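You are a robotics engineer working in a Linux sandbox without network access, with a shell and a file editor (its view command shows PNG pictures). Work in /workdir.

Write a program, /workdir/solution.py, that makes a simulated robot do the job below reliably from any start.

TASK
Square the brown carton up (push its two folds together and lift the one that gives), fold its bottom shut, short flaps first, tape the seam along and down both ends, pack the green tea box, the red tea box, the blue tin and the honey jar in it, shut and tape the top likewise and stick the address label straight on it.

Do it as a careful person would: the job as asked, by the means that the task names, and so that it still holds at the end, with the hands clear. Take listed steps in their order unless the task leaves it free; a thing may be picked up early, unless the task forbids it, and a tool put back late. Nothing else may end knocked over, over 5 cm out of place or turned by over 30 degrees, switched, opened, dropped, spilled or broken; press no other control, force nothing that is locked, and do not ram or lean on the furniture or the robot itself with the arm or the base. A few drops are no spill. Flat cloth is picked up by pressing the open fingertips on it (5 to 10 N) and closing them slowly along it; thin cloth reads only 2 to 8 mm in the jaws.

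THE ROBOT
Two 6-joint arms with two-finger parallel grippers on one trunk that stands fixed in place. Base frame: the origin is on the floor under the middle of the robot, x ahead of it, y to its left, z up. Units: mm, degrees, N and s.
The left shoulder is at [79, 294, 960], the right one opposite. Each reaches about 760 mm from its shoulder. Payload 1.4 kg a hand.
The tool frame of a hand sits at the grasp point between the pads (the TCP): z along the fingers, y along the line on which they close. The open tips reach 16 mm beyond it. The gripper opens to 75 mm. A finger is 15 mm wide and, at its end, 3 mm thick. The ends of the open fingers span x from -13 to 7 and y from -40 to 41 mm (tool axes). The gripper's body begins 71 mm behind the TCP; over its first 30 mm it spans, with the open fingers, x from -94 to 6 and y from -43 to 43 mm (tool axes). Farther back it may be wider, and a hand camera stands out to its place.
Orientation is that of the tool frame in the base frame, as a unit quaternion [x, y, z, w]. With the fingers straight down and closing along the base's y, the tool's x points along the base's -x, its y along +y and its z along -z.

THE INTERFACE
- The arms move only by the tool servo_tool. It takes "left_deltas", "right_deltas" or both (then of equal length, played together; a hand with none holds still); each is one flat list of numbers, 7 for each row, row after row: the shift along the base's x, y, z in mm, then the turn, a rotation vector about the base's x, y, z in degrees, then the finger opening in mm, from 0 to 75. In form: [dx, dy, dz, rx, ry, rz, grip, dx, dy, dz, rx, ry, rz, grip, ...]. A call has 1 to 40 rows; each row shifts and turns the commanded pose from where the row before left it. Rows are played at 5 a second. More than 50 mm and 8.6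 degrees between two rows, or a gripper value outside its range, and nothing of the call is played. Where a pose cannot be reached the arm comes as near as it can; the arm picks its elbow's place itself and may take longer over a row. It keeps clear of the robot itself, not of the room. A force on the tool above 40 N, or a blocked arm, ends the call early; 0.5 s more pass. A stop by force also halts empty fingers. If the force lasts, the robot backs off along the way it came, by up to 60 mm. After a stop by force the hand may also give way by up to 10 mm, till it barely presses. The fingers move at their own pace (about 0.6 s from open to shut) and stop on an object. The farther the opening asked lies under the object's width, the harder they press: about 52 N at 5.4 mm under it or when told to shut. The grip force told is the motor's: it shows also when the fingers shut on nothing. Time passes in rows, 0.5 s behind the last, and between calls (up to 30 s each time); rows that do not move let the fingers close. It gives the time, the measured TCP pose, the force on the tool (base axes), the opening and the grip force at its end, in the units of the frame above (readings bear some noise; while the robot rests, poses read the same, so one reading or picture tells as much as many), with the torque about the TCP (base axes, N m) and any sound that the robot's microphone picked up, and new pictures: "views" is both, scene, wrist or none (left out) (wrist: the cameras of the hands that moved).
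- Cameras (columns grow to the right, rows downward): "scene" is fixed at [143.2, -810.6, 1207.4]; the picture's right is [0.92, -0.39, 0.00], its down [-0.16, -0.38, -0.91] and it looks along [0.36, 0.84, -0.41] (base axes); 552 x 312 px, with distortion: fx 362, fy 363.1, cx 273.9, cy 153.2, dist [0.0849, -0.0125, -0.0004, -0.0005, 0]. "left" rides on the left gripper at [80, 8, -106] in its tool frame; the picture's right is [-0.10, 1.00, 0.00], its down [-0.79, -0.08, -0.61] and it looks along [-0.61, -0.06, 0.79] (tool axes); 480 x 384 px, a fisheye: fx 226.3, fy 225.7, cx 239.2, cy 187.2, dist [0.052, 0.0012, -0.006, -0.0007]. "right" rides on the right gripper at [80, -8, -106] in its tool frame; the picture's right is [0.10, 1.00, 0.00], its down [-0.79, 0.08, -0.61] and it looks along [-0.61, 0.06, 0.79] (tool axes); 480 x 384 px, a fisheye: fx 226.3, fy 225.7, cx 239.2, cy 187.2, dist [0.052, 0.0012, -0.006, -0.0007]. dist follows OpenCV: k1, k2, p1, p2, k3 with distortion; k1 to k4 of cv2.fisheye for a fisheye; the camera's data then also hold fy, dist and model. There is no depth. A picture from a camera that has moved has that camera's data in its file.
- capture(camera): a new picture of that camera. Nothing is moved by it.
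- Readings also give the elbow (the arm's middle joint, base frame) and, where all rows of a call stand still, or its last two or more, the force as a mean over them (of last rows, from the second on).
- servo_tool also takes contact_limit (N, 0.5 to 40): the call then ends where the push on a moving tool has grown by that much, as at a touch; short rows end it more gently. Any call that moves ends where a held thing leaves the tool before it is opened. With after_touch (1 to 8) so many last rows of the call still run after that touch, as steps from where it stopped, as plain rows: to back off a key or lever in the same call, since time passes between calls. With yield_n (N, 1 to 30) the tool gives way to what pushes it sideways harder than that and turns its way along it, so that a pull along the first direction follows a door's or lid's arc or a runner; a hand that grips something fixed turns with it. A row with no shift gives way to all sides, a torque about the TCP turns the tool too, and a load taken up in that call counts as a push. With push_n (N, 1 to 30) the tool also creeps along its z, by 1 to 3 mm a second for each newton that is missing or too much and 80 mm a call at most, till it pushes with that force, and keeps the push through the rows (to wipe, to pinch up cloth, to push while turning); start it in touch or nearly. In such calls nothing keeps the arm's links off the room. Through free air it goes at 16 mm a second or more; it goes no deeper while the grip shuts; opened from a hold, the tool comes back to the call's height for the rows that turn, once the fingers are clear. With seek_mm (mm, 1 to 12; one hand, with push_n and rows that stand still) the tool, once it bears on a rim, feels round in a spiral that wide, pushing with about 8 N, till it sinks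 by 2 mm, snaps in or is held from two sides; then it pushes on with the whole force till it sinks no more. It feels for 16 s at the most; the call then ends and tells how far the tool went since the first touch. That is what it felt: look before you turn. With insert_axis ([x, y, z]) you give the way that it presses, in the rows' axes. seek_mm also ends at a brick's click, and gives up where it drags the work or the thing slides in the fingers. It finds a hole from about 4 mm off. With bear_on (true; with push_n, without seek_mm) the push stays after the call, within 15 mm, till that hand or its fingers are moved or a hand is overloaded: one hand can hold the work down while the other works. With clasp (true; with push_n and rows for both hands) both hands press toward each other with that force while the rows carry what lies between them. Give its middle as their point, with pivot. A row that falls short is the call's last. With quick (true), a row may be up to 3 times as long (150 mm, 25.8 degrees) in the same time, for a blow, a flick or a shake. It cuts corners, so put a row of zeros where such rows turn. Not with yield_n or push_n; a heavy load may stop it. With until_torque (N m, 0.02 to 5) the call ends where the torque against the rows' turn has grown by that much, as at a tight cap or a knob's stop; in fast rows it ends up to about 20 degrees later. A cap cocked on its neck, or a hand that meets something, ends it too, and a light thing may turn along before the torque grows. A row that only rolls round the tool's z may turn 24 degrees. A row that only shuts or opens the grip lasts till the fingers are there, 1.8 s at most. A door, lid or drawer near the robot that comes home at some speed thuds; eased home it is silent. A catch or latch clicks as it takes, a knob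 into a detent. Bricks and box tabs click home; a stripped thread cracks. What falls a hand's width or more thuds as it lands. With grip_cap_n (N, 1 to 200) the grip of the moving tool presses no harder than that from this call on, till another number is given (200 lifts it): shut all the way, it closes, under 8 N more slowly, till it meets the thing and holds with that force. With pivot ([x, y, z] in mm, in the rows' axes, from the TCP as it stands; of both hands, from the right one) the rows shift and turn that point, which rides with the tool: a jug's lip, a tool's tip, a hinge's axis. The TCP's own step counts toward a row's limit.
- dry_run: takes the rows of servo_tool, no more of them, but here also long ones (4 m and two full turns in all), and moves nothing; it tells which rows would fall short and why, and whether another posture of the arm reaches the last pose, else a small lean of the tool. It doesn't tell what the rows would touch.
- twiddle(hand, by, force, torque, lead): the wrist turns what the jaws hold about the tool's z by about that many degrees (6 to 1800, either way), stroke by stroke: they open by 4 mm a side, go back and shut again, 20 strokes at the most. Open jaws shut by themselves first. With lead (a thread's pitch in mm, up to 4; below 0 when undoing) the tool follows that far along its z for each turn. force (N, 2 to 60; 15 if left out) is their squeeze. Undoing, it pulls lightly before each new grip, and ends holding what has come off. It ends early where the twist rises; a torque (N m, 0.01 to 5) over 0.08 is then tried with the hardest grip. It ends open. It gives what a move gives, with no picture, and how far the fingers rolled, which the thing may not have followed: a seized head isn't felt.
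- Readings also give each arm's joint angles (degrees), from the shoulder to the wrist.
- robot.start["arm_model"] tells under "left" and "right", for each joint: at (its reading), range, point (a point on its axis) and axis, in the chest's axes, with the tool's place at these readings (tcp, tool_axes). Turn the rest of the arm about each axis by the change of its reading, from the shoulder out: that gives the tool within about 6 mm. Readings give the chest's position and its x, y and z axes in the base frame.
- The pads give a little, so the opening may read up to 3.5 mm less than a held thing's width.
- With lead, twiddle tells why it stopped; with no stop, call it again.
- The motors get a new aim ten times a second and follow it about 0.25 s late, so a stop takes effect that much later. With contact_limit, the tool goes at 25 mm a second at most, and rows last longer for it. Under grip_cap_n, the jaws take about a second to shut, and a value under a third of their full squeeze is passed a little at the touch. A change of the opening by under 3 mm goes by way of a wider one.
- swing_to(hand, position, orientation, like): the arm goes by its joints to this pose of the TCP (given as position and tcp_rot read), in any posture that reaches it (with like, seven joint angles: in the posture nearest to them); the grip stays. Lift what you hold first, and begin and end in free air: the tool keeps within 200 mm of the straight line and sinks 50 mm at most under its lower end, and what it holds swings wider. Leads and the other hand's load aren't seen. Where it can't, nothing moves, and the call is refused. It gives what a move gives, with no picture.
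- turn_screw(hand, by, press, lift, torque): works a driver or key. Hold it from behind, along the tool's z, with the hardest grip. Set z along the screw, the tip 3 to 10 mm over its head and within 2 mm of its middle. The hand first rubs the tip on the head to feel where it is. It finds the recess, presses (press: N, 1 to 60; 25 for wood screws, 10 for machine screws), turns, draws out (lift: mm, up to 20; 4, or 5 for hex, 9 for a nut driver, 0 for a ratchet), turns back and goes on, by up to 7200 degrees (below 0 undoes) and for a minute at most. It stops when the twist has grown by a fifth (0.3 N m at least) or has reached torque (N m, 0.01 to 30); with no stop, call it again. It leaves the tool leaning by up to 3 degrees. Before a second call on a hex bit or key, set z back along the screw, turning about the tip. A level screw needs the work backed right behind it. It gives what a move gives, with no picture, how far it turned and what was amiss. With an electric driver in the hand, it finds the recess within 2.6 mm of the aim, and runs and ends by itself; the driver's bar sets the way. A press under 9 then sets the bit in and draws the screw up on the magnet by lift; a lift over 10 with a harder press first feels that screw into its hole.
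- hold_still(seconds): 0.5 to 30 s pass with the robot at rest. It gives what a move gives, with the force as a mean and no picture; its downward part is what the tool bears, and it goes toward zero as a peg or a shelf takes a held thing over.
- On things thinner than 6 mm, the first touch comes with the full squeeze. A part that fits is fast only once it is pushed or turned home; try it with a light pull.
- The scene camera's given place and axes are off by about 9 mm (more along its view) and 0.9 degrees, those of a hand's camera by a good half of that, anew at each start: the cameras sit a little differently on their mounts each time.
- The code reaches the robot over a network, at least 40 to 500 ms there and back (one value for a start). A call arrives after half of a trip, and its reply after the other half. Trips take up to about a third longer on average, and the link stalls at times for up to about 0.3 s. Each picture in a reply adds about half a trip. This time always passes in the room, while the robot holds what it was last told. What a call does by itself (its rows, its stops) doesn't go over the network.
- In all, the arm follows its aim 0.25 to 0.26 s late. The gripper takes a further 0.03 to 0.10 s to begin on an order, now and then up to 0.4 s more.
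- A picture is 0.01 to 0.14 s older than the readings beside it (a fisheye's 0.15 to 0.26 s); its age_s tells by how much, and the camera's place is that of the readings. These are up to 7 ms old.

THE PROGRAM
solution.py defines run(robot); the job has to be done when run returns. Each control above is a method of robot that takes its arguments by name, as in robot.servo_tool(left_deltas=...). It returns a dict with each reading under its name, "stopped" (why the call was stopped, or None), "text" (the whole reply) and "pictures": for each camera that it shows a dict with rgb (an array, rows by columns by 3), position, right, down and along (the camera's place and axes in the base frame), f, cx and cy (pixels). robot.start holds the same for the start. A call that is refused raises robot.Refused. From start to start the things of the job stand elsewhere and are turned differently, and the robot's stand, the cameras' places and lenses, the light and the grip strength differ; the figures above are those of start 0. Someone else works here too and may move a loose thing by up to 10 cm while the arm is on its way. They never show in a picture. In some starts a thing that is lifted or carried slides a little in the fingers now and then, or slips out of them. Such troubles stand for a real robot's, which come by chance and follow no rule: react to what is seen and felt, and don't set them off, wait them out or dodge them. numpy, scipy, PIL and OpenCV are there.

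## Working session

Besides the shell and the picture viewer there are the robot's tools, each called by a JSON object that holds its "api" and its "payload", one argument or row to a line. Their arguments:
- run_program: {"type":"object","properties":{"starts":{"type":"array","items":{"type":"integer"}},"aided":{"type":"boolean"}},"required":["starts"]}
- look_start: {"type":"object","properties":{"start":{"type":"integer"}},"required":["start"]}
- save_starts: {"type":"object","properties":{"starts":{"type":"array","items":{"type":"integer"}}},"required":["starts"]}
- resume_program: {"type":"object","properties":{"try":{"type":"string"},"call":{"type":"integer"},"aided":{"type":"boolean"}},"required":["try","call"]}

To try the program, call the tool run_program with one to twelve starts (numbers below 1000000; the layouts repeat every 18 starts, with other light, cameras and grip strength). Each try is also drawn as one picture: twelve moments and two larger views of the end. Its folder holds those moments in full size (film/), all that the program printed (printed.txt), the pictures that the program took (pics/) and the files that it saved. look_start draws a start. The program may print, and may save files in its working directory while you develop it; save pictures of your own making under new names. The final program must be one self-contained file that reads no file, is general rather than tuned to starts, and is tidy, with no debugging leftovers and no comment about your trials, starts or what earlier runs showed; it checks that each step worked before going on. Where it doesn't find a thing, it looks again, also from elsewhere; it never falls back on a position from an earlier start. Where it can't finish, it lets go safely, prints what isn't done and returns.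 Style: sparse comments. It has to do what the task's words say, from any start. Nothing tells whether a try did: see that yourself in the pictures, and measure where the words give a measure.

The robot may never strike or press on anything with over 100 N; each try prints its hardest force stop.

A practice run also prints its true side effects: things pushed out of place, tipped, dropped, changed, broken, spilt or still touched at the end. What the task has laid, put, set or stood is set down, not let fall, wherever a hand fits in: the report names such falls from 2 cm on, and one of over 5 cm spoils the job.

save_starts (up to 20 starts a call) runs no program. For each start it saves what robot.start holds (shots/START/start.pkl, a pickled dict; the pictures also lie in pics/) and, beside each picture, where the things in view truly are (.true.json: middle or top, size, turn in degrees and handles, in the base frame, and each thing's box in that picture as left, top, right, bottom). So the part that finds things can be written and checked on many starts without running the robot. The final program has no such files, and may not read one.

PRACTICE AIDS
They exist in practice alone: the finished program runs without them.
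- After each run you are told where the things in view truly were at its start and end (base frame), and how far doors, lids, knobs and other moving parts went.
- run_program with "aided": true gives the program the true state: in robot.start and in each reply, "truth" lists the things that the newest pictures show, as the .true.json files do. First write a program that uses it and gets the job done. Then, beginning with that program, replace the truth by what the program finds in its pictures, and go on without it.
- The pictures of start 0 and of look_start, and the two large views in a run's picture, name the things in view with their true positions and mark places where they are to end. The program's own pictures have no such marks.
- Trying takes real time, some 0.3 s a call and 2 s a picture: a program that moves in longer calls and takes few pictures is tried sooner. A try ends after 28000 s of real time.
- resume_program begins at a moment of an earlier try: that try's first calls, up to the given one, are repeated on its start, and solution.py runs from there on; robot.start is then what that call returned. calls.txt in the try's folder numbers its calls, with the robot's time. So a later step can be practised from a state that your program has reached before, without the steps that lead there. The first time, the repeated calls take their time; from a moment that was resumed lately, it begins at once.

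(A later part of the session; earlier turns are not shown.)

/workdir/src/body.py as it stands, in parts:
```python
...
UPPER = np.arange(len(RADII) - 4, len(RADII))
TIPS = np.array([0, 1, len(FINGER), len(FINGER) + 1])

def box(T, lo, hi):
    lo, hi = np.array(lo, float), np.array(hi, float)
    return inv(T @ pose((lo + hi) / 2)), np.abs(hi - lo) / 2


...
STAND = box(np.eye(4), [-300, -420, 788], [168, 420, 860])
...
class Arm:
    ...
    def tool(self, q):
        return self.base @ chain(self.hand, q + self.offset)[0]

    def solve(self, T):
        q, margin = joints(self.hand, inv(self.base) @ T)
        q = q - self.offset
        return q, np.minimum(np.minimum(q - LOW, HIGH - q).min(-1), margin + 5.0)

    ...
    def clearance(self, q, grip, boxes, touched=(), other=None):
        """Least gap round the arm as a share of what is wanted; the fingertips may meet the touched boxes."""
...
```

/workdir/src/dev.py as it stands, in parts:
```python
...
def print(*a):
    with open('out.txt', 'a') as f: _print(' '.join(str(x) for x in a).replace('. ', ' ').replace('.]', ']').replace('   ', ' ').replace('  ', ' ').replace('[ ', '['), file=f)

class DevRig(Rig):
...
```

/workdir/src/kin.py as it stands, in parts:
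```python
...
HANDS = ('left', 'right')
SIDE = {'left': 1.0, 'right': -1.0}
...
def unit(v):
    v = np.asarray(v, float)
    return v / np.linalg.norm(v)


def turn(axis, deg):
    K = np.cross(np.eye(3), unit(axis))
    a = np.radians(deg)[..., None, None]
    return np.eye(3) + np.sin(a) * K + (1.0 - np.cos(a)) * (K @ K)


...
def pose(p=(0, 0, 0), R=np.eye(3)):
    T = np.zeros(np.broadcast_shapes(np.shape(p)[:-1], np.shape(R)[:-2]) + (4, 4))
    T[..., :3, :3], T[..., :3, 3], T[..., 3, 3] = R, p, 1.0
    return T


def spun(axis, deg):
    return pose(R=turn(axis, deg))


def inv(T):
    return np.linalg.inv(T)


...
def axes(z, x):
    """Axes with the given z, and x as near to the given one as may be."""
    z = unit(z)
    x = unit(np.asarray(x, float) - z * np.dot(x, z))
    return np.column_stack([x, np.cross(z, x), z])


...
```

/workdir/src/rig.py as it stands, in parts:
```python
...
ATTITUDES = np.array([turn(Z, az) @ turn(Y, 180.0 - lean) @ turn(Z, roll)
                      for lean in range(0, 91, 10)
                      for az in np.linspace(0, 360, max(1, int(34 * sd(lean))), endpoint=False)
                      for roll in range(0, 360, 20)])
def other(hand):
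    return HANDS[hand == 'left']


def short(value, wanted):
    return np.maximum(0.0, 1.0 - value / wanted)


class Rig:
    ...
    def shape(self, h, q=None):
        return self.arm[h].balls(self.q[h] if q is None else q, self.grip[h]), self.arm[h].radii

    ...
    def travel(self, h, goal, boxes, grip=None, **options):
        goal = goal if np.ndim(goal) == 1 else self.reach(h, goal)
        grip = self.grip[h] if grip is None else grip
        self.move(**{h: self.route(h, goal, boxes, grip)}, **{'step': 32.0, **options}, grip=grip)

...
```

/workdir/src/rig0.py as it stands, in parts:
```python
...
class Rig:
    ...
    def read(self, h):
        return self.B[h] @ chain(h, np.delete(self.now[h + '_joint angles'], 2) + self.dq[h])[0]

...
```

```bash
cd /workdir && python - <<'E'
s=open('src/body.py').read()
s=s.replace("TIPS = np","LENS = {h: pose([79.4, 7.9 * s, -106.1], axes([-0.61, -0.06 * s, 0.79], [-0.1 * s, 1, 0])) for h, s in SIDE.items()}\nTIPS = np")
open('src/body.py','w').write(s)
s=open('src/rig.py').read()
s+='''
    def vantage(self, h, target, boxes, distance=280.0, towards=Z):
        """Joint angles from which the hand's camera has the target in the clear part of its picture."""
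        arm = self.arm[h]
        sights = pose(target, ATTITUDES[ATTITUDES[:, 2, 2] < -0.4])
        spans = np.array([0.7, 0.85, 1.0, 1.2])
        eyes = np.concatenate([sights @ pose(-distance * span * Z) for span in spans])
        q, margin = arm.solve(eyes @ spun(X, -24.0) @ inv(LENS[h]))
        cost = (4.0 * (1.0 + eyes[:, :3, 2] @ unit(towards)) + np.repeat(np.abs(spans - 1.0), len(sights))
                + 5.0 * short(margin, 6.0) + np.abs(q - self.aim[h]).max(1) / 250.0)
        order = np.argsort(cost)[:1500]
        room = arm.clearance(q[order], self.grip[h], boxes, other=self.shape(other(h)))
        return q[order[np.argmin(cost[order] + 8.0 * short(room, 2.0))]]
'''
open('src/rig.py','w').write(s)
E
cat > exp/s1.py <<'E'

SURVEY = {'left': [[49, 40, 68, 71, 77, -85], [46, 43, 75, 44, 47, -98], [26, 38, 124, -51, 16, -101], [19, 25, 146, -69, 22, -100], [23, -12, 139, -10, 47, -68], [50, 2, 132, -17, 84, 7], [20, 25, 142, -53, 42, 96], [52, 14, 126, -25, 71, 84], [48, 61, 41, 58, 84, 44], [10, 50, 69, 74, 53, 14]], 'right': [[37, 49, 73, 79, 139, 11], [35, 45, 63, 78, 97, 53], [36, 10, 132, 2, 134, 99], [51, 5, 145, -2, 147, -9], [41, 4, 141, 35, 118, -101], [-18, 47, 58, 78, 60, -88], [-32, -3, 140, 9, 30, -97], [-49, 28, 124, 66, 25, -33], [-26, -23, 121, 70, 32, 3], [-37, 39, 90, 80, 67, -20]]}
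SPOTS = {'left': [(600, 30), (580, 230), (330, 230), (330, 30)], 'right': [(430, -600), (620, -300), (400, -200)]}
PARK = np.array([-25., 5, 85, 75, 90, 0])
@guarded
def run(robot):
    g = DevRig(robot)
    B = [STAND,box(np.eye(4),[0,-2000,0],[2000,2000,830]),box(pose([500,-280,740],turn(Y,36)),[0,-330,0],[100,330,340]),box(np.eye(4),[-100,-100,0],[120,100,2000])]
    g.travel('right', PARK, B)
    for h in HANDS:
        for p in SPOTS[h]:
            g.travel(h, g.vantage(h, [*p, 740], B, 330), B, views='wrist', rest=2, step=40); print(g.aim[h].round(), (g.tool(h) @ LENS[h])[:3, 3].round())
        for q in SURVEY[h]: g.travel(h, np.array(q, float), B, views='wrist', rest=2, step=40)
        g.travel(h, PARK, B, views='scene' if h == 'right' else 'none')
    print(g.now['time_s'])
E
./mk exp/s1.py; time python fake.py 3
```

```text
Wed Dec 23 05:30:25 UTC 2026
[16 51 43 72 79 112] [544 28 1064]
[0 47 46 81 86 107] [561 177 1066]
[-10 13 101 73 78 64] [329 230 1071]
[25 28 81 75 77 80] [331 29 1069]
[-17 40 65 72 112 -69] [415 -545 1064]
[16 46 55 69 106 -89] [565 -298 1063]
[37 25 85 74 103 -66] [398 -200 1071]
84.60000000000066
real	0m3.506s
user	0m3.946s
sys	0m0.443s
```

{"api": "run_program", "payload": {
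  "starts": [9],
  "aided": true
}}

```text
start 9: the program ran to its end; ended at 121 s after 30 calls; force stops 0; side effects: none; picture: runs/048_start9/film.png
truly, at the start (base frame, mm): brown carton middle [372.0, -291.0, 742.0], turned -84.0 degrees; green tea box middle [369.0, 155.0, 760.0], turned 95.0 degrees; brown carton inside top [328.0, -296.0, 818.0], turned -84.0 degrees; red tea box middle [249.0, 121.0, 760.0], turned 86.0 degrees; blue tin middle [282.0, 29.0, 760.0], turned 179.0 degrees; honey jar middle [264.0, -61.0, 760.0], turned -51.0 degrees; address label middle [409.0, -50.0, 815.0], turned -112.0 degrees; brown carton left bottom flap middle [284.0, -266.0, 748.0], turned to 0.0 degrees (shut 90.0, open 0.0); brown carton front bottom flap middle [284.0, -301.0, 742.0], turned to 0.0 degrees (shut 90.0, open 0.0); brown carton left wall middle [368.0, -256.0, 748.0], turned to 2.0 degrees (shut 90.0, open 0.0); label feeder middle [433.0, -60.0, 777.0], turned -112.0 degrees; brown carton left top flap middle [453.0, -247.0, 748.0], turned to 0.0 degrees (shut 90.0, open 0.0); brown carton back bottom flap middle [301.0, -450.0, 751.0], turned to 0.0 degrees (shut 90.0, open 0.0); brown carton front top flap middle [460.0, -281.0, 742.0], turned to 0.0 degrees (shut 90.0, open 0.0); brown carton back wall middle [389.0, -440.0, 751.0], turned to 178.0 degrees (shut 90.0, open 0.0); brown carton right bottom flap middle [309.0, -485.0, 744.0], turned to -0.0 degrees (shut 90.0, open 0.0)
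truly, at the end (base frame, mm): brown carton middle [372.0, -291.0, 742.0], turned -84.0 degrees; green tea box middle [369.0, 155.0, 760.0], turned 95.0 degrees; brown carton inside top [328.0, -296.0, 818.0], turned -84.0 degrees; red tea box middle [249.0, 121.0, 760.0], turned 86.0 degrees; blue tin middle [282.0, 29.0, 760.0], turned 179.0 degrees; honey jar middle [264.0, -61.0, 760.0], turned -51.0 degrees; address label middle [409.0, -50.0, 815.0], turned -112.0 degrees; brown carton back bottom flap middle [301.0, -450.0, 751.0], turned to 0.0 degrees (shut 90.0, open 0.0); brown carton back wall middle [389.0, -440.0, 751.0], turned to 178.0 degrees (shut 90.0, open 0.0); brown carton right bottom flap middle [309.0, -485.0, 744.0], turned to -0.0 degrees (shut 90.0, open 0.0); brown carton back top flap middle [477.0, -430.0, 751.0], turned to 0.0 degrees (shut 90.0, open 0.0); brown carton front bottom flap middle [284.0, -301.0, 742.0], turned to 0.0 degrees (shut 90.0, open 0.0); brown carton right top flap middle [477.0, -466.0, 744.0], turned to -0.0 degrees (shut 90.0, open 0.0); red tape gun middle [346.0, -628.0, 769.0], turned 1.0 degrees; brown carton left bottom flap middle [284.0, -266.0, 748.0], turned to 0.0 degrees (shut 90.0, open 0.0); brown carton left wall middle [368.0, -256.0, 748.0], turned to 2.0 degrees (shut 90.0, open 0.0)
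truly, parts that move: brown carton left bottom flap turns from 90 (shut) to 0 (open) degrees: 0 at the start, 0 to 0 on the way, 0 at the end; brown carton front bottom flap turns from 90 (shut) to 0 (open) degrees: 0 at the start, 0 to 0 on the way, 0 at the end; brown carton left wall turns from 90 (shut) to 0 (open) degrees: 2 at the start, 2 to 2 on the way, 2 at the end; brown carton left top flap turns from 90 (shut) to 0 (open) degrees: 0 at the start, 0 to 0 on the way, 0 at the end; brown carton back bottom flap turns from 90 (shut) to 0 (open) degrees: 0 at the start, 0 to 0 on the way, 0 at the end; brown carton front top flap turns from 90 (shut) to 0 (open) degrees: 0 at the start, 0 to 0 on the way, 0 at the end; brown carton back wall turns from 90 (shut) to 0 (open) degrees: 178 at the start, 178 to 178 on the way, 178 at the end; brown carton right bottom flap turns from 90 (shut) to 0 (open) degrees: -0 at the start, -0 to -0 on the way, -0 at the end
```

```bash
cd /workdir && ./last; ./pv 6 0.55 '*_left' '*_right'
```

```text
runs/048_start9 05:32:48
[16 51 43 72 79 112] [542 31 1064]
[0 47 46 81 86 107] [564 175 1060]
[-10 13 101 73 78 64] [329 229 1069]
[25 28 81 75 77 80] [328 33 1069]
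[-17 40 65 72 112 -69] [414 -546 1064]
[16 46 55 69 106 -89] [561 -296 1066]
[37 25 85 74 103 -66] [400 -200 1072]
120.1
```

View /workdir/v/a.png

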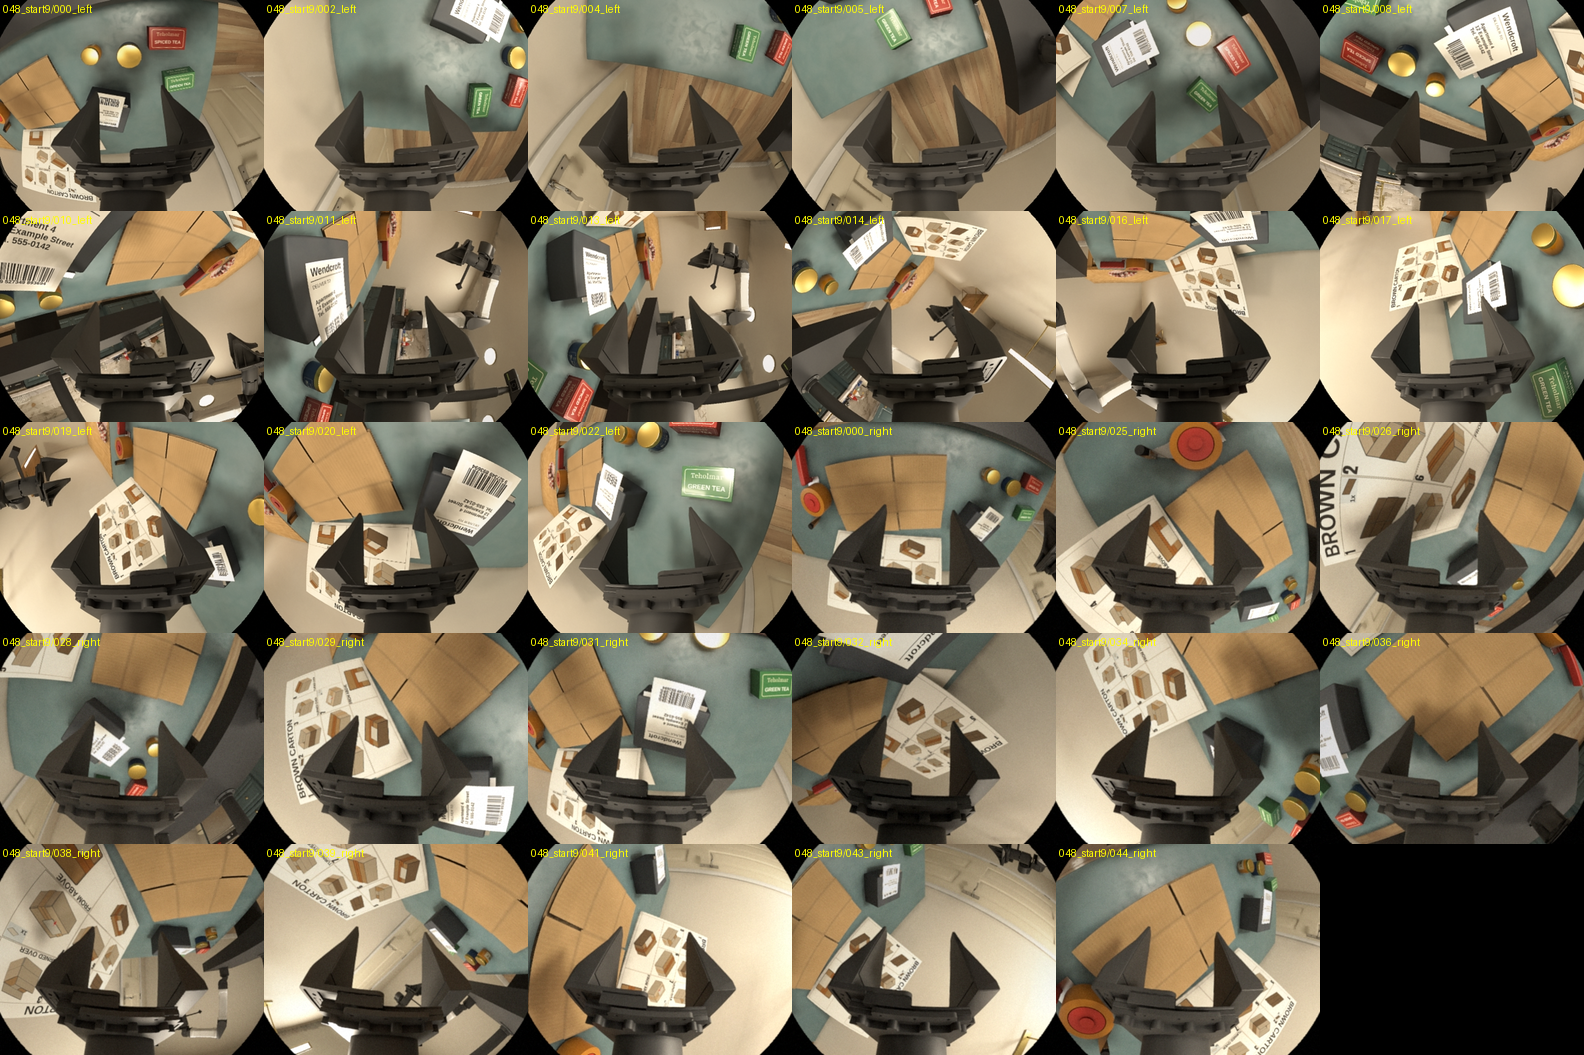

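{"api": "run_program", "payload": {
  "starts": [0,1,2,3,4,5,6,7,8],
  "aided": true
}}

```text
start 0: the program ran to its end; ended at 112 s after 30 calls; force stops 0; side effects: none; picture: runs/049_start0/film.png
truly, at the start (base frame, mm): brown carton middle [430.0, -130.0, 742.0], turned -79.0 degrees; green tea box middle [384.0, 87.0, 760.0], turned -159.0 degrees; brown carton inside top [386.0, -139.0, 818.0], turned -79.0 degrees; red tea box middle [380.0, 195.0, 760.0], turned -153.0 degrees; blue tin middle [530.0, 77.0, 760.0], turned -5.0 degrees; honey jar middle [532.0, 250.0, 760.0], turned 75.0 degrees; address label middle [664.0, 185.0, 815.0], turned -104.0 degrees; brown carton left bottom flap middle [340.0, -112.0, 748.0], turned to 0.0 degrees (shut 90.0, open 0.0); brown carton front bottom flap middle [342.0, -147.0, 742.0], turned to 0.0 degrees (shut 90.0, open 0.0); brown carton left wall middle [423.0, -96.0, 748.0], turned to 2.0 degrees (shut 90.0, open 0.0); brown carton back bottom flap middle [371.0, -294.0, 751.0], turned to 0.0 degrees (shut 90.0, open 0.0); brown carton left top flap middle [506.0, -80.0, 748.0], turned to 0.0 degrees (shut 90.0, open 0.0); label feeder middle [689.0, 179.0, 777.0], turned -104.0 degrees; brown carton right bottom flap middle [381.0, -328.0, 744.0], turned to -0.0 degrees (shut 90.0, open 0.0); brown carton back wall middle [458.0, -277.0, 751.0], turned to 178.0 degrees (shut 90.0, open 0.0); brown carton front top flap middle [517.0, -113.0, 742.0], turned to 0.0 degrees (shut 90.0, open 0.0)
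truly, at the end (base frame, mm): brown carton middle [430.0, -130.0, 742.0], turned -79.0 degrees; green tea box middle [384.0, 87.0, 760.0], turned -159.0 degrees; brown carton inside top [386.0, -139.0, 818.0], turned -79.0 degrees; red tea box middle [380.0, 195.0, 760.0], turned -153.0 degrees; blue tin middle [530.0, 77.0, 760.0], turned -5.0 degrees; honey jar middle [532.0, 250.0, 760.0], turned 75.0 degrees; address label middle [664.0, 185.0, 815.0], turned -104.0 degrees; brown carton right bottom flap middle [381.0, -328.0, 744.0], turned to -0.0 degrees (shut 90.0, open 0.0); brown carton back bottom flap middle [371.0, -294.0, 751.0], turned to 0.0 degrees (shut 90.0, open 0.0); red tape gun middle [519.0, -450.0, 769.0], turned 27.0 degrees; brown carton right wall middle [465.0, -312.0, 744.0], turned to 2.0 degrees (shut 90.0, open 0.0); brown carton back wall middle [458.0, -277.0, 751.0], turned to 178.0 degrees (shut 90.0, open 0.0); brown carton back top flap middle [545.0, -261.0, 751.0], turned to 0.0 degrees (shut 90.0, open 0.0); brown carton front bottom flap middle [342.0, -147.0, 742.0], turned to 0.0 degrees (shut 90.0, open 0.0); brown carton left bottom flap middle [340.0, -112.0, 748.0], turned to 0.0 degrees (shut 90.0, open 0.0); brown carton left wall middle [423.0, -96.0, 748.0], turned to 2.0 degrees (shut 90.0, open 0.0)
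truly, parts that move: brown carton left bottom flap turns from 90 (shut) to 0 (open) degrees: 0 at the start, 0 to 0 on the way, 0 at the end; brown carton front bottom flap turns from 90 (shut) to 0 (open) degrees: 0 at the start, 0 to 0 on the way, 0 at the end; brown carton left wall turns from 90 (shut) to 0 (open) degrees: 2 at the start, 2 to 2 on the way, 2 at the end; brown carton back bottom flap turns from 90 (shut) to 0 (open) degrees: 0 at the start, 0 to 0 on the way, 0 at the end; brown carton left top flap turns from 90 (shut) to 0 (open) degrees: 0 at the start, 0 to 0 on the way, 0 at the end; brown carton right bottom flap turns from 90 (shut) to 0 (open) degrees: -0 at the start, -0 to -0 on the way, -0 at the end; brown carton back wall turns from 90 (shut) to 0 (open) degrees: 178 at the start, 178 to 178 on the way, 178 at the end; brown carton front top flap turns from 90 (shut) to 0 (open) degrees: 0 at the start, 0 to 0 on the way, 0 at the end

start 1: the program ran to its end; ended at 108 s after 30 calls; force stops 0; side effects: none; picture: runs/049_start1/film.png
truly, at the start (base frame, mm): brown carton middle [440.0, -215.0, 742.0], turned -95.0 degrees; green tea box middle [342.0, 27.0, 760.0], turned -152.0 degrees; brown carton inside top [395.0, -211.0, 818.0], turned -95.0 degrees; red tea box middle [365.0, 185.0, 760.0], turned -87.0 degrees; blue tin middle [459.0, 51.0, 760.0], turned 12.0 degrees; honey jar middle [484.0, 183.0, 760.0], turned 153.0 degrees; address label middle [583.0, 72.0, 815.0], turned -76.0 degrees; brown carton left bottom flap middle [358.0, -173.0, 748.0], turned to 0.0 degrees (shut 90.0, open 0.0); brown carton front bottom flap middle [351.0, -208.0, 742.0], turned to 0.0 degrees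 (shut 90.0, open 0.0); brown carton left wall middle [443.0, -180.0, 748.0], turned to 2.0 degrees (shut 90.0, open 0.0); brown carton back bottom flap middle [339.0, -357.0, 751.0], turned to 0.0 degrees (shut 90.0, open 0.0); brown carton left top flap middle [527.0, -187.0, 748.0], turned to 0.0 degrees (shut 90.0, open 0.0); brown carton back wall middle [428.0, -364.0, 751.0], turned to 178.0 degrees (shut 90.0, open 0.0); brown carton right bottom flap middle [340.0, -393.0, 744.0], turned to -0.0 degrees (shut 90.0, open 0.0); brown carton right wall middle [425.0, -400.0, 744.0], turned to 2.0 degrees (shut 90.0, open 0.0); brown carton back top flap middle [516.0, -372.0, 751.0], turned to 0.0 degrees (shut 90.0, open 0.0)
truly, at the end (base frame, mm): brown carton middle [440.0, -215.0, 742.0], turned -95.0 degrees; green tea box middle [342.0, 27.0, 760.0], turned -152.0 degrees; brown carton inside top [395.0, -211.0, 818.0], turned -95.0 degrees; red tea box middle [365.0, 185.0, 760.0], turned -87.0 degrees; blue tin middle [459.0, 51.0, 760.0], turned 12.0 degrees; honey jar middle [484.0, 183.0, 760.0], turned 153.0 degrees; address label middle [583.0, 72.0, 815.0], turned -76.0 degrees; brown carton right bottom flap middle [340.0, -393.0, 744.0], turned to -0.0 degrees (shut 90.0, open 0.0); brown carton back bottom flap middle [339.0, -357.0, 751.0], turned to 0.0 degrees (shut 90.0, open 0.0); brown carton right wall middle [425.0, -400.0, 744.0], turned to 2.0 degrees (shut 90.0, open 0.0); brown carton back wall middle [428.0, -364.0, 751.0], turned to 178.0 degrees (shut 90.0, open 0.0); brown carton right top flap middle [510.0, -406.0, 744.0], turned to -0.0 degrees (shut 90.0, open 0.0); brown carton back top flap middle [516.0, -372.0,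 751.0], turned to 0.0 degrees (shut 90.0, open 0.0); red tape gun middle [425.0, -641.0, 769.0], turned 3.0 degrees; brown carton front bottom flap middle [351.0, -208.0, 742.0], turned to 0.0 degrees (shut 90.0, open 0.0); brown carton left bottom flap middle [358.0, -173.0, 748.0], turned to 0.0 degrees (shut 90.0, open 0.0)
truly, parts that move: brown carton left bottom flap turns from 90 (shut) to 0 (open) degrees: 0 at the start, 0 to 0 on the way, 0 at the end; brown carton front bottom flap turns from 90 (shut) to 0 (open) degrees: 0 at the start, 0 to 0 on the way, 0 at the end; brown carton left wall turns from 90 (shut) to 0 (open) degrees: 2 at the start, 2 to 2 on the way, 2 at the end; brown carton back bottom flap turns from 90 (shut) to 0 (open) degrees: 0 at the start, 0 to 0 on the way, 0 at the end; brown carton left top flap turns from 90 (shut) to 0 (open) degrees: 0 at the start, 0 to 0 on the way, 0 at the end; brown carton back wall turns from 90 (shut) to 0 (open) degrees: 178 at the start, 178 to 178 on the way, 178 at the end; brown carton right bottom flap turns from 90 (shut) to 0 (open) degrees: -0 at the start, -0 to -0 on the way, -0 at the end; brown carton right wall turns from 90 (shut) to 0 (open) degrees: 2 at the start, 2 to 2 on the way, 2 at the end

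start 2: the program ran to its end; ended at 106 s after 30 calls; force stops 0; side effects: none; picture: runs/049_start2/film.png
truly, at the start (base frame, mm): brown carton middle [339.0, -205.0, 742.0], turned -90.0 degrees; green tea box middle [265.0, 30.0, 760.0], turned 63.0 degrees; brown carton inside top [294.0, -205.0, 818.0], turned -90.0 degrees; red tea box middle [258.0, 168.0, 760.0], turned -179.0 degrees; blue tin middle [379.0, 20.0, 760.0], turned -56.0 degrees; honey jar middle [513.0, -66.0, 760.0], turned -116.0 degrees; address label middle [484.0, 60.0, 815.0], turned -90.0 degrees; brown carton left bottom flap middle [254.0, -170.0, 748.0], turned to 0.0 degrees (shut 90.0, open 0.0); brown carton left wall middle [339.0, -170.0, 748.0], turned to 2.0 degrees (shut 90.0, open 0.0); brown carton front bottom flap middle [250.0, -205.0, 742.0], turned to 0.0 degrees (shut 90.0, open 0.0); brown carton left top flap middle [424.0, -170.0, 748.0], turned to 0.0 degrees (shut 90.0, open 0.0); brown carton front top flap middle [428.0, -205.0, 742.0], turned to 0.0 degrees (shut 90.0, open 0.0); brown carton back bottom flap middle [250.0, -355.0, 751.0], turned to 0.0 degrees (shut 90.0, open 0.0); brown carton back wall middle [339.0, -355.0, 751.0], turned to 178.0 degrees (shut 90.0, open 0.0); brown carton back top flap middle [428.0, -355.0, 751.0], turned to 0.0 degrees (shut 90.0, open 0.0); brown carton right bottom flap middle [254.0, -390.0, 744.0], turned to -0.0 degrees (shut 90.0, open 0.0)
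truly, at the end (base frame, mm): brown carton middle [339.0, -205.0, 742.0], turned -90.0 degrees; green tea box middle [265.0, 30.0, 760.0], turned 63.0 degrees; brown carton inside top [294.0, -205.0, 818.0], turned -90.0 degrees; red tea box middle [258.0, 168.0, 760.0], turned -179.0 degrees; blue tin middle [379.0, 20.0, 760.0], turned -56.0 degrees; honey jar middle [513.0, -66.0, 760.0], turned -116.0 degrees; address label middle [484.0, 60.0, 815.0], turned -90.0 degrees; brown carton right wall middle [339.0, -390.0, 744.0], turned to 2.0 degrees (shut 90.0, open 0.0); brown carton back wall middle [339.0, -355.0, 751.0], turned to 178.0 degrees (shut 90.0, open 0.0); brown carton right bottom flap middle [254.0, -390.0, 744.0], turned to -0.0 degrees (shut 90.0, open 0.0); brown carton right top flap middle [424.0, -390.0, 744.0], turned to -0.0 degrees (shut 90.0, open 0.0); brown carton back bottom flap middle [250.0, -355.0, 751.0], turned to 0.0 degrees (shut 90.0, open 0.0); brown carton back top flap middle [428.0, -355.0, 751.0], turned to 0.0 degrees (shut 90.0, open 0.0); red tape gun middle [368.0, -616.0, 769.0], turned 10.0 degrees; brown carton front bottom flap middle [250.0, -205.0, 742.0], turned to 0.0 degrees (shut 90.0, open 0.0); brown carton front top flap middle [428.0, -205.0, 742.0], turned to 0.0 degrees (shut 90.0, open 0.0)
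truly, parts that move: brown carton left bottom flap turns from 90 (shut) to 0 (open) degrees: 0 at the start, 0 to 0 on the way, 0 at the end; brown carton left wall turns from 90 (shut) to 0 (open) degrees: 2 at the start, 2 to 2 on the way, 2 at the end; brown carton front bottom flap turns from 90 (shut) to 0 (open) degrees: 0 at the start, 0 to 0 on the way, 0 at the end; brown carton left top flap turns from 90 (shut) to 0 (open) degrees: 0 at the start, 0 to 0 on the way, 0 at the end; brown carton front top flap turns from 90 (shut) to 0 (open) degrees: 0 at the start, 0 to 0 on the way, 0 at the end; brown carton back bottom flap turns from 90 (shut) to 0 (open) degrees: 0 at the start, 0 to 0 on the way, 0 at the end; brown carton back wall turns from 90 (shut) to 0 (open) degrees: 178 at the start, 178 to 178 on the way, 178 at the end; brown carton back top flap turns from 90 (shut) to 0 (open) degrees: 0 at the start, 0 to 0 on the way, 0 at the end

start 3: the program ran to its end; ended at 109 s after 30 calls; force stops 0; side effects: none; picture: runs/049_start3/film.png
truly, at the start (base frame, mm): brown carton middle [424.0, -136.0, 742.0], turned -66.0 degrees; green tea box middle [374.0, 121.0, 760.0], turned -60.0 degrees; brown carton inside top [383.0, -154.0, 818.0], turned -66.0 degrees; red tea box middle [573.0, 281.0, 760.0], turned -131.0 degrees; blue tin middle [476.0, 160.0, 760.0], turned 101.0 degrees; honey jar middle [478.0, 323.0, 760.0], turned 65.0 degrees; address label middle [615.0, 108.0, 815.0], turned -81.0 degrees; brown carton left bottom flap middle [332.0, -139.0, 748.0], turned to 0.0 degrees (shut 90.0, open 0.0); brown carton front bottom flap middle [343.0, -173.0, 742.0], turned to 0.0 degrees (shut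 90.0, open 0.0); brown carton left wall middle [409.0, -104.0, 748.0], turned to 2.0 degrees (shut 90.0, open 0.0); brown carton left top flap middle [487.0, -69.0, 748.0], turned to 0.0 degrees (shut 90.0, open 0.0); brown carton front top flap middle [505.0, -99.0, 742.0], turned to 0.0 degrees (shut 90.0, open 0.0); brown carton back bottom flap middle [405.0, -309.0, 751.0], turned to 0.0 degrees (shut 90.0, open 0.0); brown carton back wall middle [486.0, -272.0, 751.0], turned to 178.0 degrees (shut 90.0, open 0.0); label feeder middle [640.0, 112.0, 777.0], turned -81.0 degrees; brown carton right bottom flap middle [423.0, -340.0, 744.0], turned to -0.0 degrees (shut 90.0, open 0.0)
truly, at the end (base frame, mm): brown carton middle [424.0, -136.0, 742.0], turned -66.0 degrees; green tea box middle [374.0, 121.0, 760.0], turned -60.0 degrees; brown carton inside top [383.0, -154.0, 818.0], turned -66.0 degrees; red tea box middle [573.0, 281.0, 760.0], turned -131.0 degrees; blue tin middle [476.0, 160.0, 760.0], turned 101.0 degrees; honey jar middle [478.0, 323.0, 760.0], turned 65.0 degrees; address label middle [615.0, 108.0, 815.0], turned -81.0 degrees; brown carton right bottom flap middle [423.0, -340.0, 744.0], turned to -0.0 degrees (shut 90.0, open 0.0); brown carton back bottom flap middle [405.0, -309.0, 751.0], turned to 0.0 degrees (shut 90.0, open 0.0); red tape gun middle [520.0, -465.0, 769.0], turned 23.0 degrees; brown carton right wall middle [500.0, -305.0, 744.0], turned to 2.0 degrees (shut 90.0, open 0.0); brown carton back wall middle [486.0, -272.0, 751.0], turned to 178.0 degrees (shut 90.0, open 0.0); brown carton front bottom flap middle [343.0, -173.0, 742.0], turned to 0.0 degrees (shut 90.0, open 0.0); brown carton left bottom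 flap middle [332.0, -139.0, 748.0], turned to 0.0 degrees (shut 90.0, open 0.0); brown carton back top flap middle [567.0, -236.0, 751.0], turned to 0.0 degrees (shut 90.0, open 0.0); brown carton left wall middle [409.0, -104.0, 748.0], turned to 2.0 degrees (shut 90.0, open 0.0)
truly, parts that move: brown carton left bottom flap turns from 90 (shut) to 0 (open) degrees: 0 at the start, 0 to 0 on the way, 0 at the end; brown carton front bottom flap turns from 90 (shut) to 0 (open) degrees: 0 at the start, 0 to 0 on the way, 0 at the end; brown carton left wall turns from 90 (shut) to 0 (open) degrees: 2 at the start, 2 to 2 on the way, 2 at the end; brown carton left top flap turns from 90 (shut) to 0 (open) degrees: 0 at the start, 0 to 0 on the way, 0 at the end; brown carton front top flap turns from 90 (shut) to 0 (open) degrees: 0 at the start, 0 to 0 on the way, 0 at the end; brown carton back bottom flap turns from 90 (shut) to 0 (open) degrees: 0 at the start, 0 to 0 on the way, 0 at the end; brown carton back wall turns from 90 (shut) to 0 (open) degrees: 178 at the start, 178 to 178 on the way, 178 at the end; brown carton right bottom flap turns from 90 (shut) to 0 (open) degrees: -0 at the start, -0 to -0 on the way, -0 at the end

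start 4: the program ran to its end; ended at 107 s after 30 calls; force stops 0; side effects: none; picture: runs/049_start4/film.png
truly, at the start (base frame, mm): brown carton middle [288.0, -143.0, 742.0], turned -72.0 degrees; green tea box middle [371.0, 51.0, 760.0], turned 12.0 degrees; brown carton inside top [246.0, -156.0, 818.0], turned -72.0 degrees; red tea box middle [265.0, 202.0, 760.0], turned -172.0 degrees; blue tin middle [397.0, 150.0, 760.0], turned 157.0 degrees; honey jar middle [342.0, 324.0, 760.0], turned -33.0 degrees; address label middle [536.0, 156.0, 815.0], turned -96.0 degrees; brown carton left wall middle [277.0, -109.0, 748.0], turned to 2.0 degrees (shut 90.0, open 0.0); brown carton left top flap middle [358.0, -83.0, 748.0], turned to 0.0 degrees (shut 90.0, open 0.0); brown carton front top flap middle [373.0, -115.0, 742.0], turned to 0.0 degrees (shut 90.0, open 0.0); brown carton left bottom flap middle [197.0, -136.0, 748.0], turned to 0.0 degrees (shut 90.0, open 0.0); brown carton front bottom flap middle [204.0, -170.0, 742.0], turned to 0.0 degrees (shut 90.0, open 0.0); brown carton back wall middle [335.0, -285.0, 751.0], turned to 178.0 degrees (shut 90.0, open 0.0); brown carton back top flap middle [420.0, -257.0, 751.0], turned to 0.0 degrees (shut 90.0, open 0.0); brown carton back bottom flap middle [251.0, -313.0, 751.0], turned to 0.0 degrees (shut 90.0, open 0.0); carton leaflet middle [620.0, -157.0, 873.0], turned -98.0 degrees
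truly, at the end (base frame, mm): brown carton middle [288.0, -143.0, 742.0], turned -72.0 degrees; green tea box middle [371.0, 51.0, 760.0], turned 12.0 degrees; brown carton inside top [246.0, -156.0, 818.0], turned -72.0 degrees; red tea box middle [265.0, 202.0, 760.0], turned -172.0 degrees; blue tin middle [397.0, 150.0, 760.0], turned 157.0 degrees; honey jar middle [342.0, 324.0, 760.0], turned -33.0 degrees; address label middle [536.0, 156.0, 815.0], turned -96.0 degrees; red tape gun middle [353.0, -523.0, 769.0], turned 13.0 degrees; brown carton back bottom flap middle [251.0, -313.0, 751.0], turned to 0.0 degrees (shut 90.0, open 0.0); brown carton back wall middle [335.0, -285.0, 751.0], turned to 178.0 degrees (shut 90.0, open 0.0); brown carton back top flap middle [420.0, -257.0, 751.0], turned to 0.0 degrees (shut 90.0, open 0.0); brown carton front bottom flap middle [204.0, -170.0, 742.0], turned to 0.0 degrees (shut 90.0, open 0.0); brown carton front top flap middle [373.0, -115.0, 742.0], turned to 0.0 degrees (shut 90.0, open 0.0); brown carton left bottom flap middle [197.0, -136.0, 748.0], turned to 0.0 degrees (shut 90.0, open 0.0); brown carton left wall middle [277.0, -109.0, 748.0], turned to 2.0 degrees (shut 90.0, open 0.0); carton leaflet middle [620.0, -157.0, 873.0], turned -98.0 degrees
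truly, parts that move: brown carton left wall turns from 90 (shut) to 0 (open) degrees: 2 at the start, 2 to 2 on the way, 2 at the end; brown carton left top flap turns from 90 (shut) to 0 (open) degrees: 0 at the start, 0 to 0 on the way, 0 at the end; brown carton front top flap turns from 90 (shut) to 0 (open) degrees: 0 at the start, 0 to 0 on the way, 0 at the end; brown carton left bottom flap turns from 90 (shut) to 0 (open) degrees: 0 at the start, 0 to 0 on the way, 0 at the end; brown carton front bottom flap turns from 90 (shut) to 0 (open) degrees: 0 at the start, 0 to 0 on the way, 0 at the end; brown carton back wall turns from 90 (shut) to 0 (open) degrees: 178 at the start, 178 to 178 on the way, 178 at the end; brown carton back top flap turns from 90 (shut) to 0 (open) degrees: 0 at the start, 0 to 0 on the way, 0 at the end; brown carton back bottom flap turns from 90 (shut) to 0 (open) degrees: 0 at the start, 0 to 0 on the way, 0 at the end

start 5: the program ran to its end; ended at 113 s after 30 calls; force stops 0; side effects: none; picture: runs/049_start5/film.png
truly, at the start (base frame, mm): brown carton middle [439.0, -55.0, 742.0], turned -90.0 degrees; green tea box middle [348.0, 119.0, 760.0], turned 2.0 degrees; brown carton inside top [394.0, -55.0, 818.0], turned -90.0 degrees; red tea box middle [351.0, 217.0, 760.0], turned -63.0 degrees; blue tin middle [503.0, 328.0, 760.0], turned 79.0 degrees; honey jar middle [433.0, 265.0, 760.0], turned -179.0 degrees; address label middle [584.0, 210.0, 815.0], turned -90.0 degrees; brown carton left bottom flap middle [354.0, -20.0, 748.0], turned to 0.0 degrees (shut 90.0, open 0.0); brown carton front bottom flap middle [350.0, -55.0, 742.0], turned to 0.0 degrees (shut 90.0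, open 0.0); brown carton back bottom flap middle [350.0, -205.0, 751.0], turned to 0.0 degrees (shut 90.0, open 0.0); brown carton left wall middle [439.0, -20.0, 748.0], turned to 2.0 degrees (shut 90.0, open 0.0); brown carton right bottom flap middle [354.0, -240.0, 744.0], turned to -0.0 degrees (shut 90.0, open 0.0); brown carton back wall middle [439.0, -205.0, 751.0], turned to 178.0 degrees (shut 90.0, open 0.0); brown carton left top flap middle [524.0, -20.0, 748.0], turned to 0.0 degrees (shut 90.0, open 0.0); brown carton right wall middle [439.0, -240.0, 744.0], turned to 2.0 degrees (shut 90.0, open 0.0); brown carton front top flap middle [528.0, -55.0, 742.0], turned to 0.0 degrees (shut 90.0, open 0.0)
truly, at the end (base frame, mm): brown carton middle [439.0, -55.0, 742.0], turned -90.0 degrees; green tea box middle [348.0, 119.0, 760.0], turned 2.0 degrees; brown carton inside top [394.0, -55.0, 818.0], turned -90.0 degrees; red tea box middle [351.0, 217.0, 760.0], turned -63.0 degrees; blue tin middle [503.0, 328.0, 760.0], turned 79.0 degrees; honey jar middle [433.0, 265.0, 760.0], turned -179.0 degrees; address label middle [584.0, 210.0, 815.0], turned -90.0 degrees; red tape gun middle [468.0, -466.0, 769.0], turned 10.0 degrees; brown carton right bottom flap middle [354.0, -240.0, 744.0], turned to -0.0 degrees (shut 90.0, open 0.0); brown carton right wall middle [439.0, -240.0, 744.0], turned to 2.0 degrees (shut 90.0, open 0.0); brown carton back bottom flap middle [350.0, -205.0, 751.0], turned to 0.0 degrees (shut 90.0, open 0.0); brown carton back wall middle [439.0, -205.0, 751.0], turned to 178.0 degrees (shut 90.0, open 0.0); brown carton right top flap middle [524.0, -240.0, 744.0], turned to -0.0 degrees (shut 90.0, open 0.0);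 brown carton back top flap middle [528.0, -205.0, 751.0], turned to 0.0 degrees (shut 90.0, open 0.0); label feeder middle [610.0, 210.0, 777.0], turned -90.0 degrees
truly, parts that move: brown carton left bottom flap turns from 90 (shut) to 0 (open) degrees: 0 at the start, 0 to 0 on the way, 0 at the end; brown carton front bottom flap turns from 90 (shut) to 0 (open) degrees: 0 at the start, 0 to 0 on the way, 0 at the end; brown carton back bottom flap turns from 90 (shut) to 0 (open) degrees: 0 at the start, 0 to 0 on the way, 0 at the end; brown carton left wall turns from 90 (shut) to 0 (open) degrees: 2 at the start, 2 to 2 on the way, 2 at the end; brown carton right bottom flap turns from 90 (shut) to 0 (open) degrees: -0 at the start, -0 to -0 on the way, -0 at the end; brown carton back wall turns from 90 (shut) to 0 (open) degrees: 178 at the start, 178 to 178 on the way, 178 at the end; brown carton left top flap turns from 90 (shut) to 0 (open) degrees: 0 at the start, 0 to 0 on the way, 0 at the end; brown carton right wall turns from 90 (shut) to 0 (open) degrees: 2 at the start, 2 to 2 on the way, 2 at the end

start 6: the program ran to its end; ended at 107 s after 30 calls; force stops 0; side effects: none; picture: runs/049_start6/film.png
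truly, at the start (base frame, mm): brown carton middle [343.0, -116.0, 742.0], turned -94.0 degrees; green tea box middle [424.0, 91.0, 760.0], turned 62.0 degrees; brown carton inside top [299.0, -112.0, 818.0], turned -94.0 degrees; red tea box middle [299.0, 158.0, 760.0], turned 25.0 degrees; blue tin middle [366.0, 287.0, 760.0], turned 7.0 degrees; honey jar middle [281.0, 68.0, 760.0], turned -1.0 degrees; address label middle [549.0, 157.0, 815.0], turned -120.0 degrees; brown carton left bottom flap middle [261.0, -74.0, 748.0], turned to 0.0 degrees (shut 90.0, open 0.0); brown carton front bottom flap middle [254.0, -109.0, 742.0], turned to 0.0 degrees (shut 90.0, open 0.0); brown carton left wall middle [346.0, -80.0, 748.0], turned to 2.0 degrees (shut 90.0, open 0.0); brown carton left top flap middle [430.0, -87.0, 748.0], turned to 0.0 degrees (shut 90.0, open 0.0); brown carton front top flap middle [432.0, -122.0, 742.0], turned to 0.0 degrees (shut 90.0, open 0.0); brown carton back bottom flap middle [243.0, -258.0, 751.0], turned to 0.0 degrees (shut 90.0, open 0.0); brown carton back wall middle [332.0, -265.0, 751.0], turned to 178.0 degrees (shut 90.0, open 0.0); label feeder middle [572.0, 143.0, 777.0], turned -120.0 degrees; brown carton right bottom flap middle [244.0, -294.0, 744.0], turned to -0.0 degrees (shut 90.0, open 0.0)
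truly, at the end (base frame, mm): brown carton middle [343.0, -116.0, 742.0], turned -94.0 degrees; green tea box middle [424.0, 91.0, 760.0], turned 62.0 degrees; brown carton inside top [299.0, -112.0, 818.0], turned -94.0 degrees; red tea box middle [299.0, 158.0, 760.0], turned 25.0 degrees; blue tin middle [366.0, 287.0, 760.0], turned 7.0 degrees; honey jar middle [281.0, 68.0, 760.0], turned -1.0 degrees; address label middle [549.0, 157.0, 815.0], turned -120.0 degrees; red tape gun middle [411.0, -462.0, 769.0], turned 10.0 degrees; brown carton right wall middle [329.0, -300.0, 744.0], turned to 2.0 degrees (shut 90.0, open 0.0); brown carton right top flap middle [414.0, -306.0, 744.0], turned to -0.0 degrees (shut 90.0, open 0.0); brown carton back wall middle [332.0, -265.0, 751.0], turned to 178.0 degrees (shut 90.0, open 0.0); brown carton right bottom flap middle [244.0, -294.0, 744.0], turned to -0.0 degrees (shut 90.0, open 0.0); brown carton back top flap middle [420.0, -272.0, 751.0], turned to 0.0 degrees (shut 90.0, open 0.0); brown carton back bottom flap middle [243.0, -258.0, 751.0], turned to 0.0 degrees (shut 90.0, open 0.0); brown carton front top flap middle [432.0, -122.0, 742.0], turned to 0.0 degrees (shut 90.0, open 0.0); brown carton front bottom flap middle [254.0, -109.0, 742.0], turned to 0.0 degrees (shut 90.0, open 0.0)
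truly, parts that move: brown carton left bottom flap turns from 90 (shut) to 0 (open) degrees: 0 at the start, 0 to 0 on the way, 0 at the end; brown carton front bottom flap turns from 90 (shut) to 0 (open) degrees: 0 at the start, 0 to 0 on the way, 0 at the end; brown carton left wall turns from 90 (shut) to 0 (open) degrees: 2 at the start, 2 to 2 on the way, 2 at the end; brown carton left top flap turns from 90 (shut) to 0 (open) degrees: 0 at the start, 0 to 0 on the way, 0 at the end; brown carton front top flap turns from 90 (shut) to 0 (open) degrees: 0 at the start, 0 to 0 on the way, 0 at the end; brown carton back bottom flap turns from 90 (shut) to 0 (open) degrees: 0 at the start, 0 to 0 on the way, 0 at the end; brown carton back wall turns from 90 (shut) to 0 (open) degrees: 178 at the start, 178 to 178 on the way, 178 at the end; brown carton right bottom flap turns from 90 (shut) to 0 (open) degrees: -0 at the start, -0 to -0 on the way, -0 at the end

start 7: the program ran to its end; ended at 106 s after 30 calls; force stops 0; side effects: none; picture: runs/049_start7/film.png
truly, at the start (base frame, mm): green tea box middle [321.0, 76.0, 760.0], turned 65.0 degrees; brown carton inside top [420.0, -160.0, 818.0], turned -96.0 degrees; red tea box middle [412.0, 26.0, 760.0], turned 100.0 degrees; blue tin middle [512.0, 135.0, 760.0], turned 65.0 degrees; honey jar middle [525.0, 8.0, 760.0], turned 44.0 degrees; address label middle [659.0, 46.0, 815.0], turned -76.0 degrees; brown carton left bottom flap middle [384.0, -121.0, 748.0], turned to 0.0 degrees (shut 90.0, open 0.0); brown carton front bottom flap middle [376.0, -155.0, 742.0], turned to 0.0 degrees (shut 90.0, open 0.0); brown carton left wall middle [468.0, -130.0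, 748.0], turned to 2.0 degrees (shut 90.0, open 0.0); brown carton back bottom flap middle [359.0, -304.0, 751.0], turned to 0.0 degrees (shut 90.0, open 0.0); brown carton back wall middle [447.0, -314.0, 751.0], turned to 178.0 degrees (shut 90.0, open 0.0); brown carton right bottom flap middle [359.0, -340.0, 744.0], turned to -0.0 degrees (shut 90.0, open 0.0); brown carton left top flap middle [553.0, -140.0, 748.0], turned to 0.0 degrees (shut 90.0, open 0.0); brown carton front top flap middle [552.0, -175.0, 742.0], turned to 0.0 degrees (shut 90.0, open 0.0); brown carton right wall middle [443.0, -349.0, 744.0], turned to 2.0 degrees (shut 90.0, open 0.0); brown carton back top flap middle [536.0, -324.0, 751.0], turned to 0.0 degrees (shut 90.0, open 0.0)
truly, at the end (base frame, mm): brown carton middle [464.0, -165.0, 742.0], turned -96.0 degrees; green tea box middle [321.0, 76.0, 760.0], turned 65.0 degrees; brown carton inside top [420.0, -160.0, 818.0], turned -96.0 degrees; red tea box middle [412.0, 26.0, 760.0], turned 100.0 degrees; blue tin middle [512.0, 135.0, 760.0], turned 65.0 degrees; honey jar middle [525.0, 8.0, 760.0], turned 44.0 degrees; address label middle [659.0, 46.0, 815.0], turned -76.0 degrees; brown carton right bottom flap middle [359.0, -340.0, 744.0], turned to -0.0 degrees (shut 90.0, open 0.0); brown carton back bottom flap middle [359.0, -304.0, 751.0], turned to 0.0 degrees (shut 90.0, open 0.0); brown carton right wall middle [443.0, -349.0, 744.0], turned to 2.0 degrees (shut 90.0, open 0.0); brown carton back wall middle [447.0, -314.0, 751.0], turned to 178.0 degrees (shut 90.0, open 0.0); brown carton right top flap middle [528.0, -359.0, 744.0], turned to -0.0 degrees (shut 90.0, open 0.0); brown carton back top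 flap middle [536.0, -324.0, 751.0], turned to 0.0 degrees (shut 90.0, open 0.0); red tape gun middle [545.0, -587.0, 769.0], turned 11.0 degrees; brown carton front bottom flap middle [376.0, -155.0, 742.0], turned to 0.0 degrees (shut 90.0, open 0.0); brown carton left bottom flap middle [384.0, -121.0, 748.0], turned to 0.0 degrees (shut 90.0, open 0.0)
truly, parts that move: brown carton left bottom flap turns from 90 (shut) to 0 (open) degrees: 0 at the start, 0 to 0 on the way, 0 at the end; brown carton front bottom flap turns from 90 (shut) to 0 (open) degrees: 0 at the start, 0 to 0 on the way, 0 at the end; brown carton left wall turns from 90 (shut) to 0 (open) degrees: 2 at the start, 2 to 2 on the way, 2 at the end; brown carton back bottom flap turns from 90 (shut) to 0 (open) degrees: 0 at the start, 0 to 0 on the way, 0 at the end; brown carton back wall turns from 90 (shut) to 0 (open) degrees: 178 at the start, 178 to 178 on the way, 178 at the end; brown carton right bottom flap turns from 90 (shut) to 0 (open) degrees: -0 at the start, -0 to -0 on the way, -0 at the end; brown carton left top flap turns from 90 (shut) to 0 (open) degrees: 0 at the start, 0 to 0 on the way, 0 at the end; brown carton front top flap turns from 90 (shut) to 0 (open) degrees: 0 at the start, 0 to 0 on the way, 0 at the end

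start 8: the program ran to its end; ended at 108 s after 30 calls; force stops 0; side effects: none; picture: runs/049_start8/film.png
truly, at the start (base frame, mm): brown carton middle [441.0, -114.0, 742.0], turned -85.0 degrees; green tea box middle [541.0, 236.0, 760.0], turned -21.0 degrees; brown carton inside top [396.0, -118.0, 818.0], turned -85.0 degrees; red tea box middle [454.0, 88.0, 760.0], turned -79.0 degrees; blue tin middle [591.0, 51.0, 760.0], turned 122.0 degrees; honey jar middle [435.0, 220.0, 760.0], turned -70.0 degrees; address label middle [727.0, 74.0, 815.0], turned -114.0 degrees; brown carton left bottom flap middle [353.0, -86.0, 748.0], turned to 0.0 degrees (shut 90.0, open 0.0); brown carton front bottom flap middle [352.0, -122.0, 742.0], turned to 0.0 degrees (shut 90.0, open 0.0); brown carton left wall middle [437.0, -79.0, 748.0], turned to 2.0 degrees (shut 90.0, open 0.0); brown carton back bottom flap middle [366.0, -271.0, 751.0], turned to 0.0 degrees (shut 90.0, open 0.0); brown carton right bottom flap middle [373.0, -305.0, 744.0], turned to -0.0 degrees (shut 90.0, open 0.0); brown carton left top flap middle [522.0, -71.0, 748.0], turned to 0.0 degrees (shut 90.0, open 0.0); brown carton back wall middle [454.0, -263.0, 751.0], turned to 178.0 degrees (shut 90.0, open 0.0); brown carton front top flap middle [529.0, -105.0, 742.0], turned to 0.0 degrees (shut 90.0, open 0.0); brown carton right wall middle [457.0, -298.0, 744.0], turned to 2.0 degrees (shut 90.0, open 0.0)
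truly, at the end (base frame, mm): brown carton middle [441.0, -114.0, 742.0], turned -85.0 degrees; green tea box middle [541.0, 236.0, 760.0], turned -21.0 degrees; brown carton inside top [396.0, -118.0, 818.0], turned -85.0 degrees; red tea box middle [454.0, 88.0, 760.0], turned -79.0 degrees; blue tin middle [591.0, 51.0, 760.0], turned 122.0 degrees; honey jar middle [435.0, 220.0, 760.0], turned -70.0 degrees; address label middle [727.0, 74.0, 815.0], turned -114.0 degrees; brown carton right bottom flap middle [373.0, -305.0, 744.0], turned to -0.0 degrees (shut 90.0, open 0.0); brown carton back bottom flap middle [366.0, -271.0, 751.0], turned to 0.0 degrees (shut 90.0, open 0.0); brown carton right wall middle [457.0, -298.0, 744.0], turned to 2.0 degrees (shut 90.0, open 0.0); brown carton back wall middle [454.0, -263.0, 751.0], turned to 178.0 degrees (shut 90.0, open 0.0); brown carton right top flap middle [542.0, -290.0, 744.0], turned to -0.0 degrees (shut 90.0, open 0.0); red tape gun middle [563.0, -574.0, 769.0], turned 17.0 degrees; brown carton back top flap middle [543.0, -255.0, 751.0], turned to 0.0 degrees (shut 90.0, open 0.0); brown carton front bottom flap middle [352.0, -122.0, 742.0], turned to 0.0 degrees (shut 90.0, open 0.0)
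truly, parts that move: brown carton left bottom flap turns from 90 (shut) to 0 (open) degrees: 0 at the start, 0 to 0 on the way, 0 at the end; brown carton front bottom flap turns from 90 (shut) to 0 (open) degrees: 0 at the start, 0 to 0 on the way, 0 at the end; brown carton left wall turns from 90 (shut) to 0 (open) degrees: 2 at the start, 2 to 2 on the way, 2 at the end; brown carton back bottom flap turns from 90 (shut) to 0 (open) degrees: 0 at the start, 0 to 0 on the way, 0 at the end; brown carton right bottom flap turns from 90 (shut) to 0 (open) degrees: -0 at the start, -0 to -0 on the way, -0 at the end; brown carton left top flap turns from 90 (shut) to 0 (open) degrees: 0 at the start, 0 to 0 on the way, 0 at the end; brown carton back wall turns from 90 (shut) to 0 (open) degrees: 178 at the start, 178 to 178 on the way, 178 at the end; brown carton front top flap turns from 90 (shut) to 0 (open) degrees: 0 at the start, 0 to 0 on the way, 0 at the end
```

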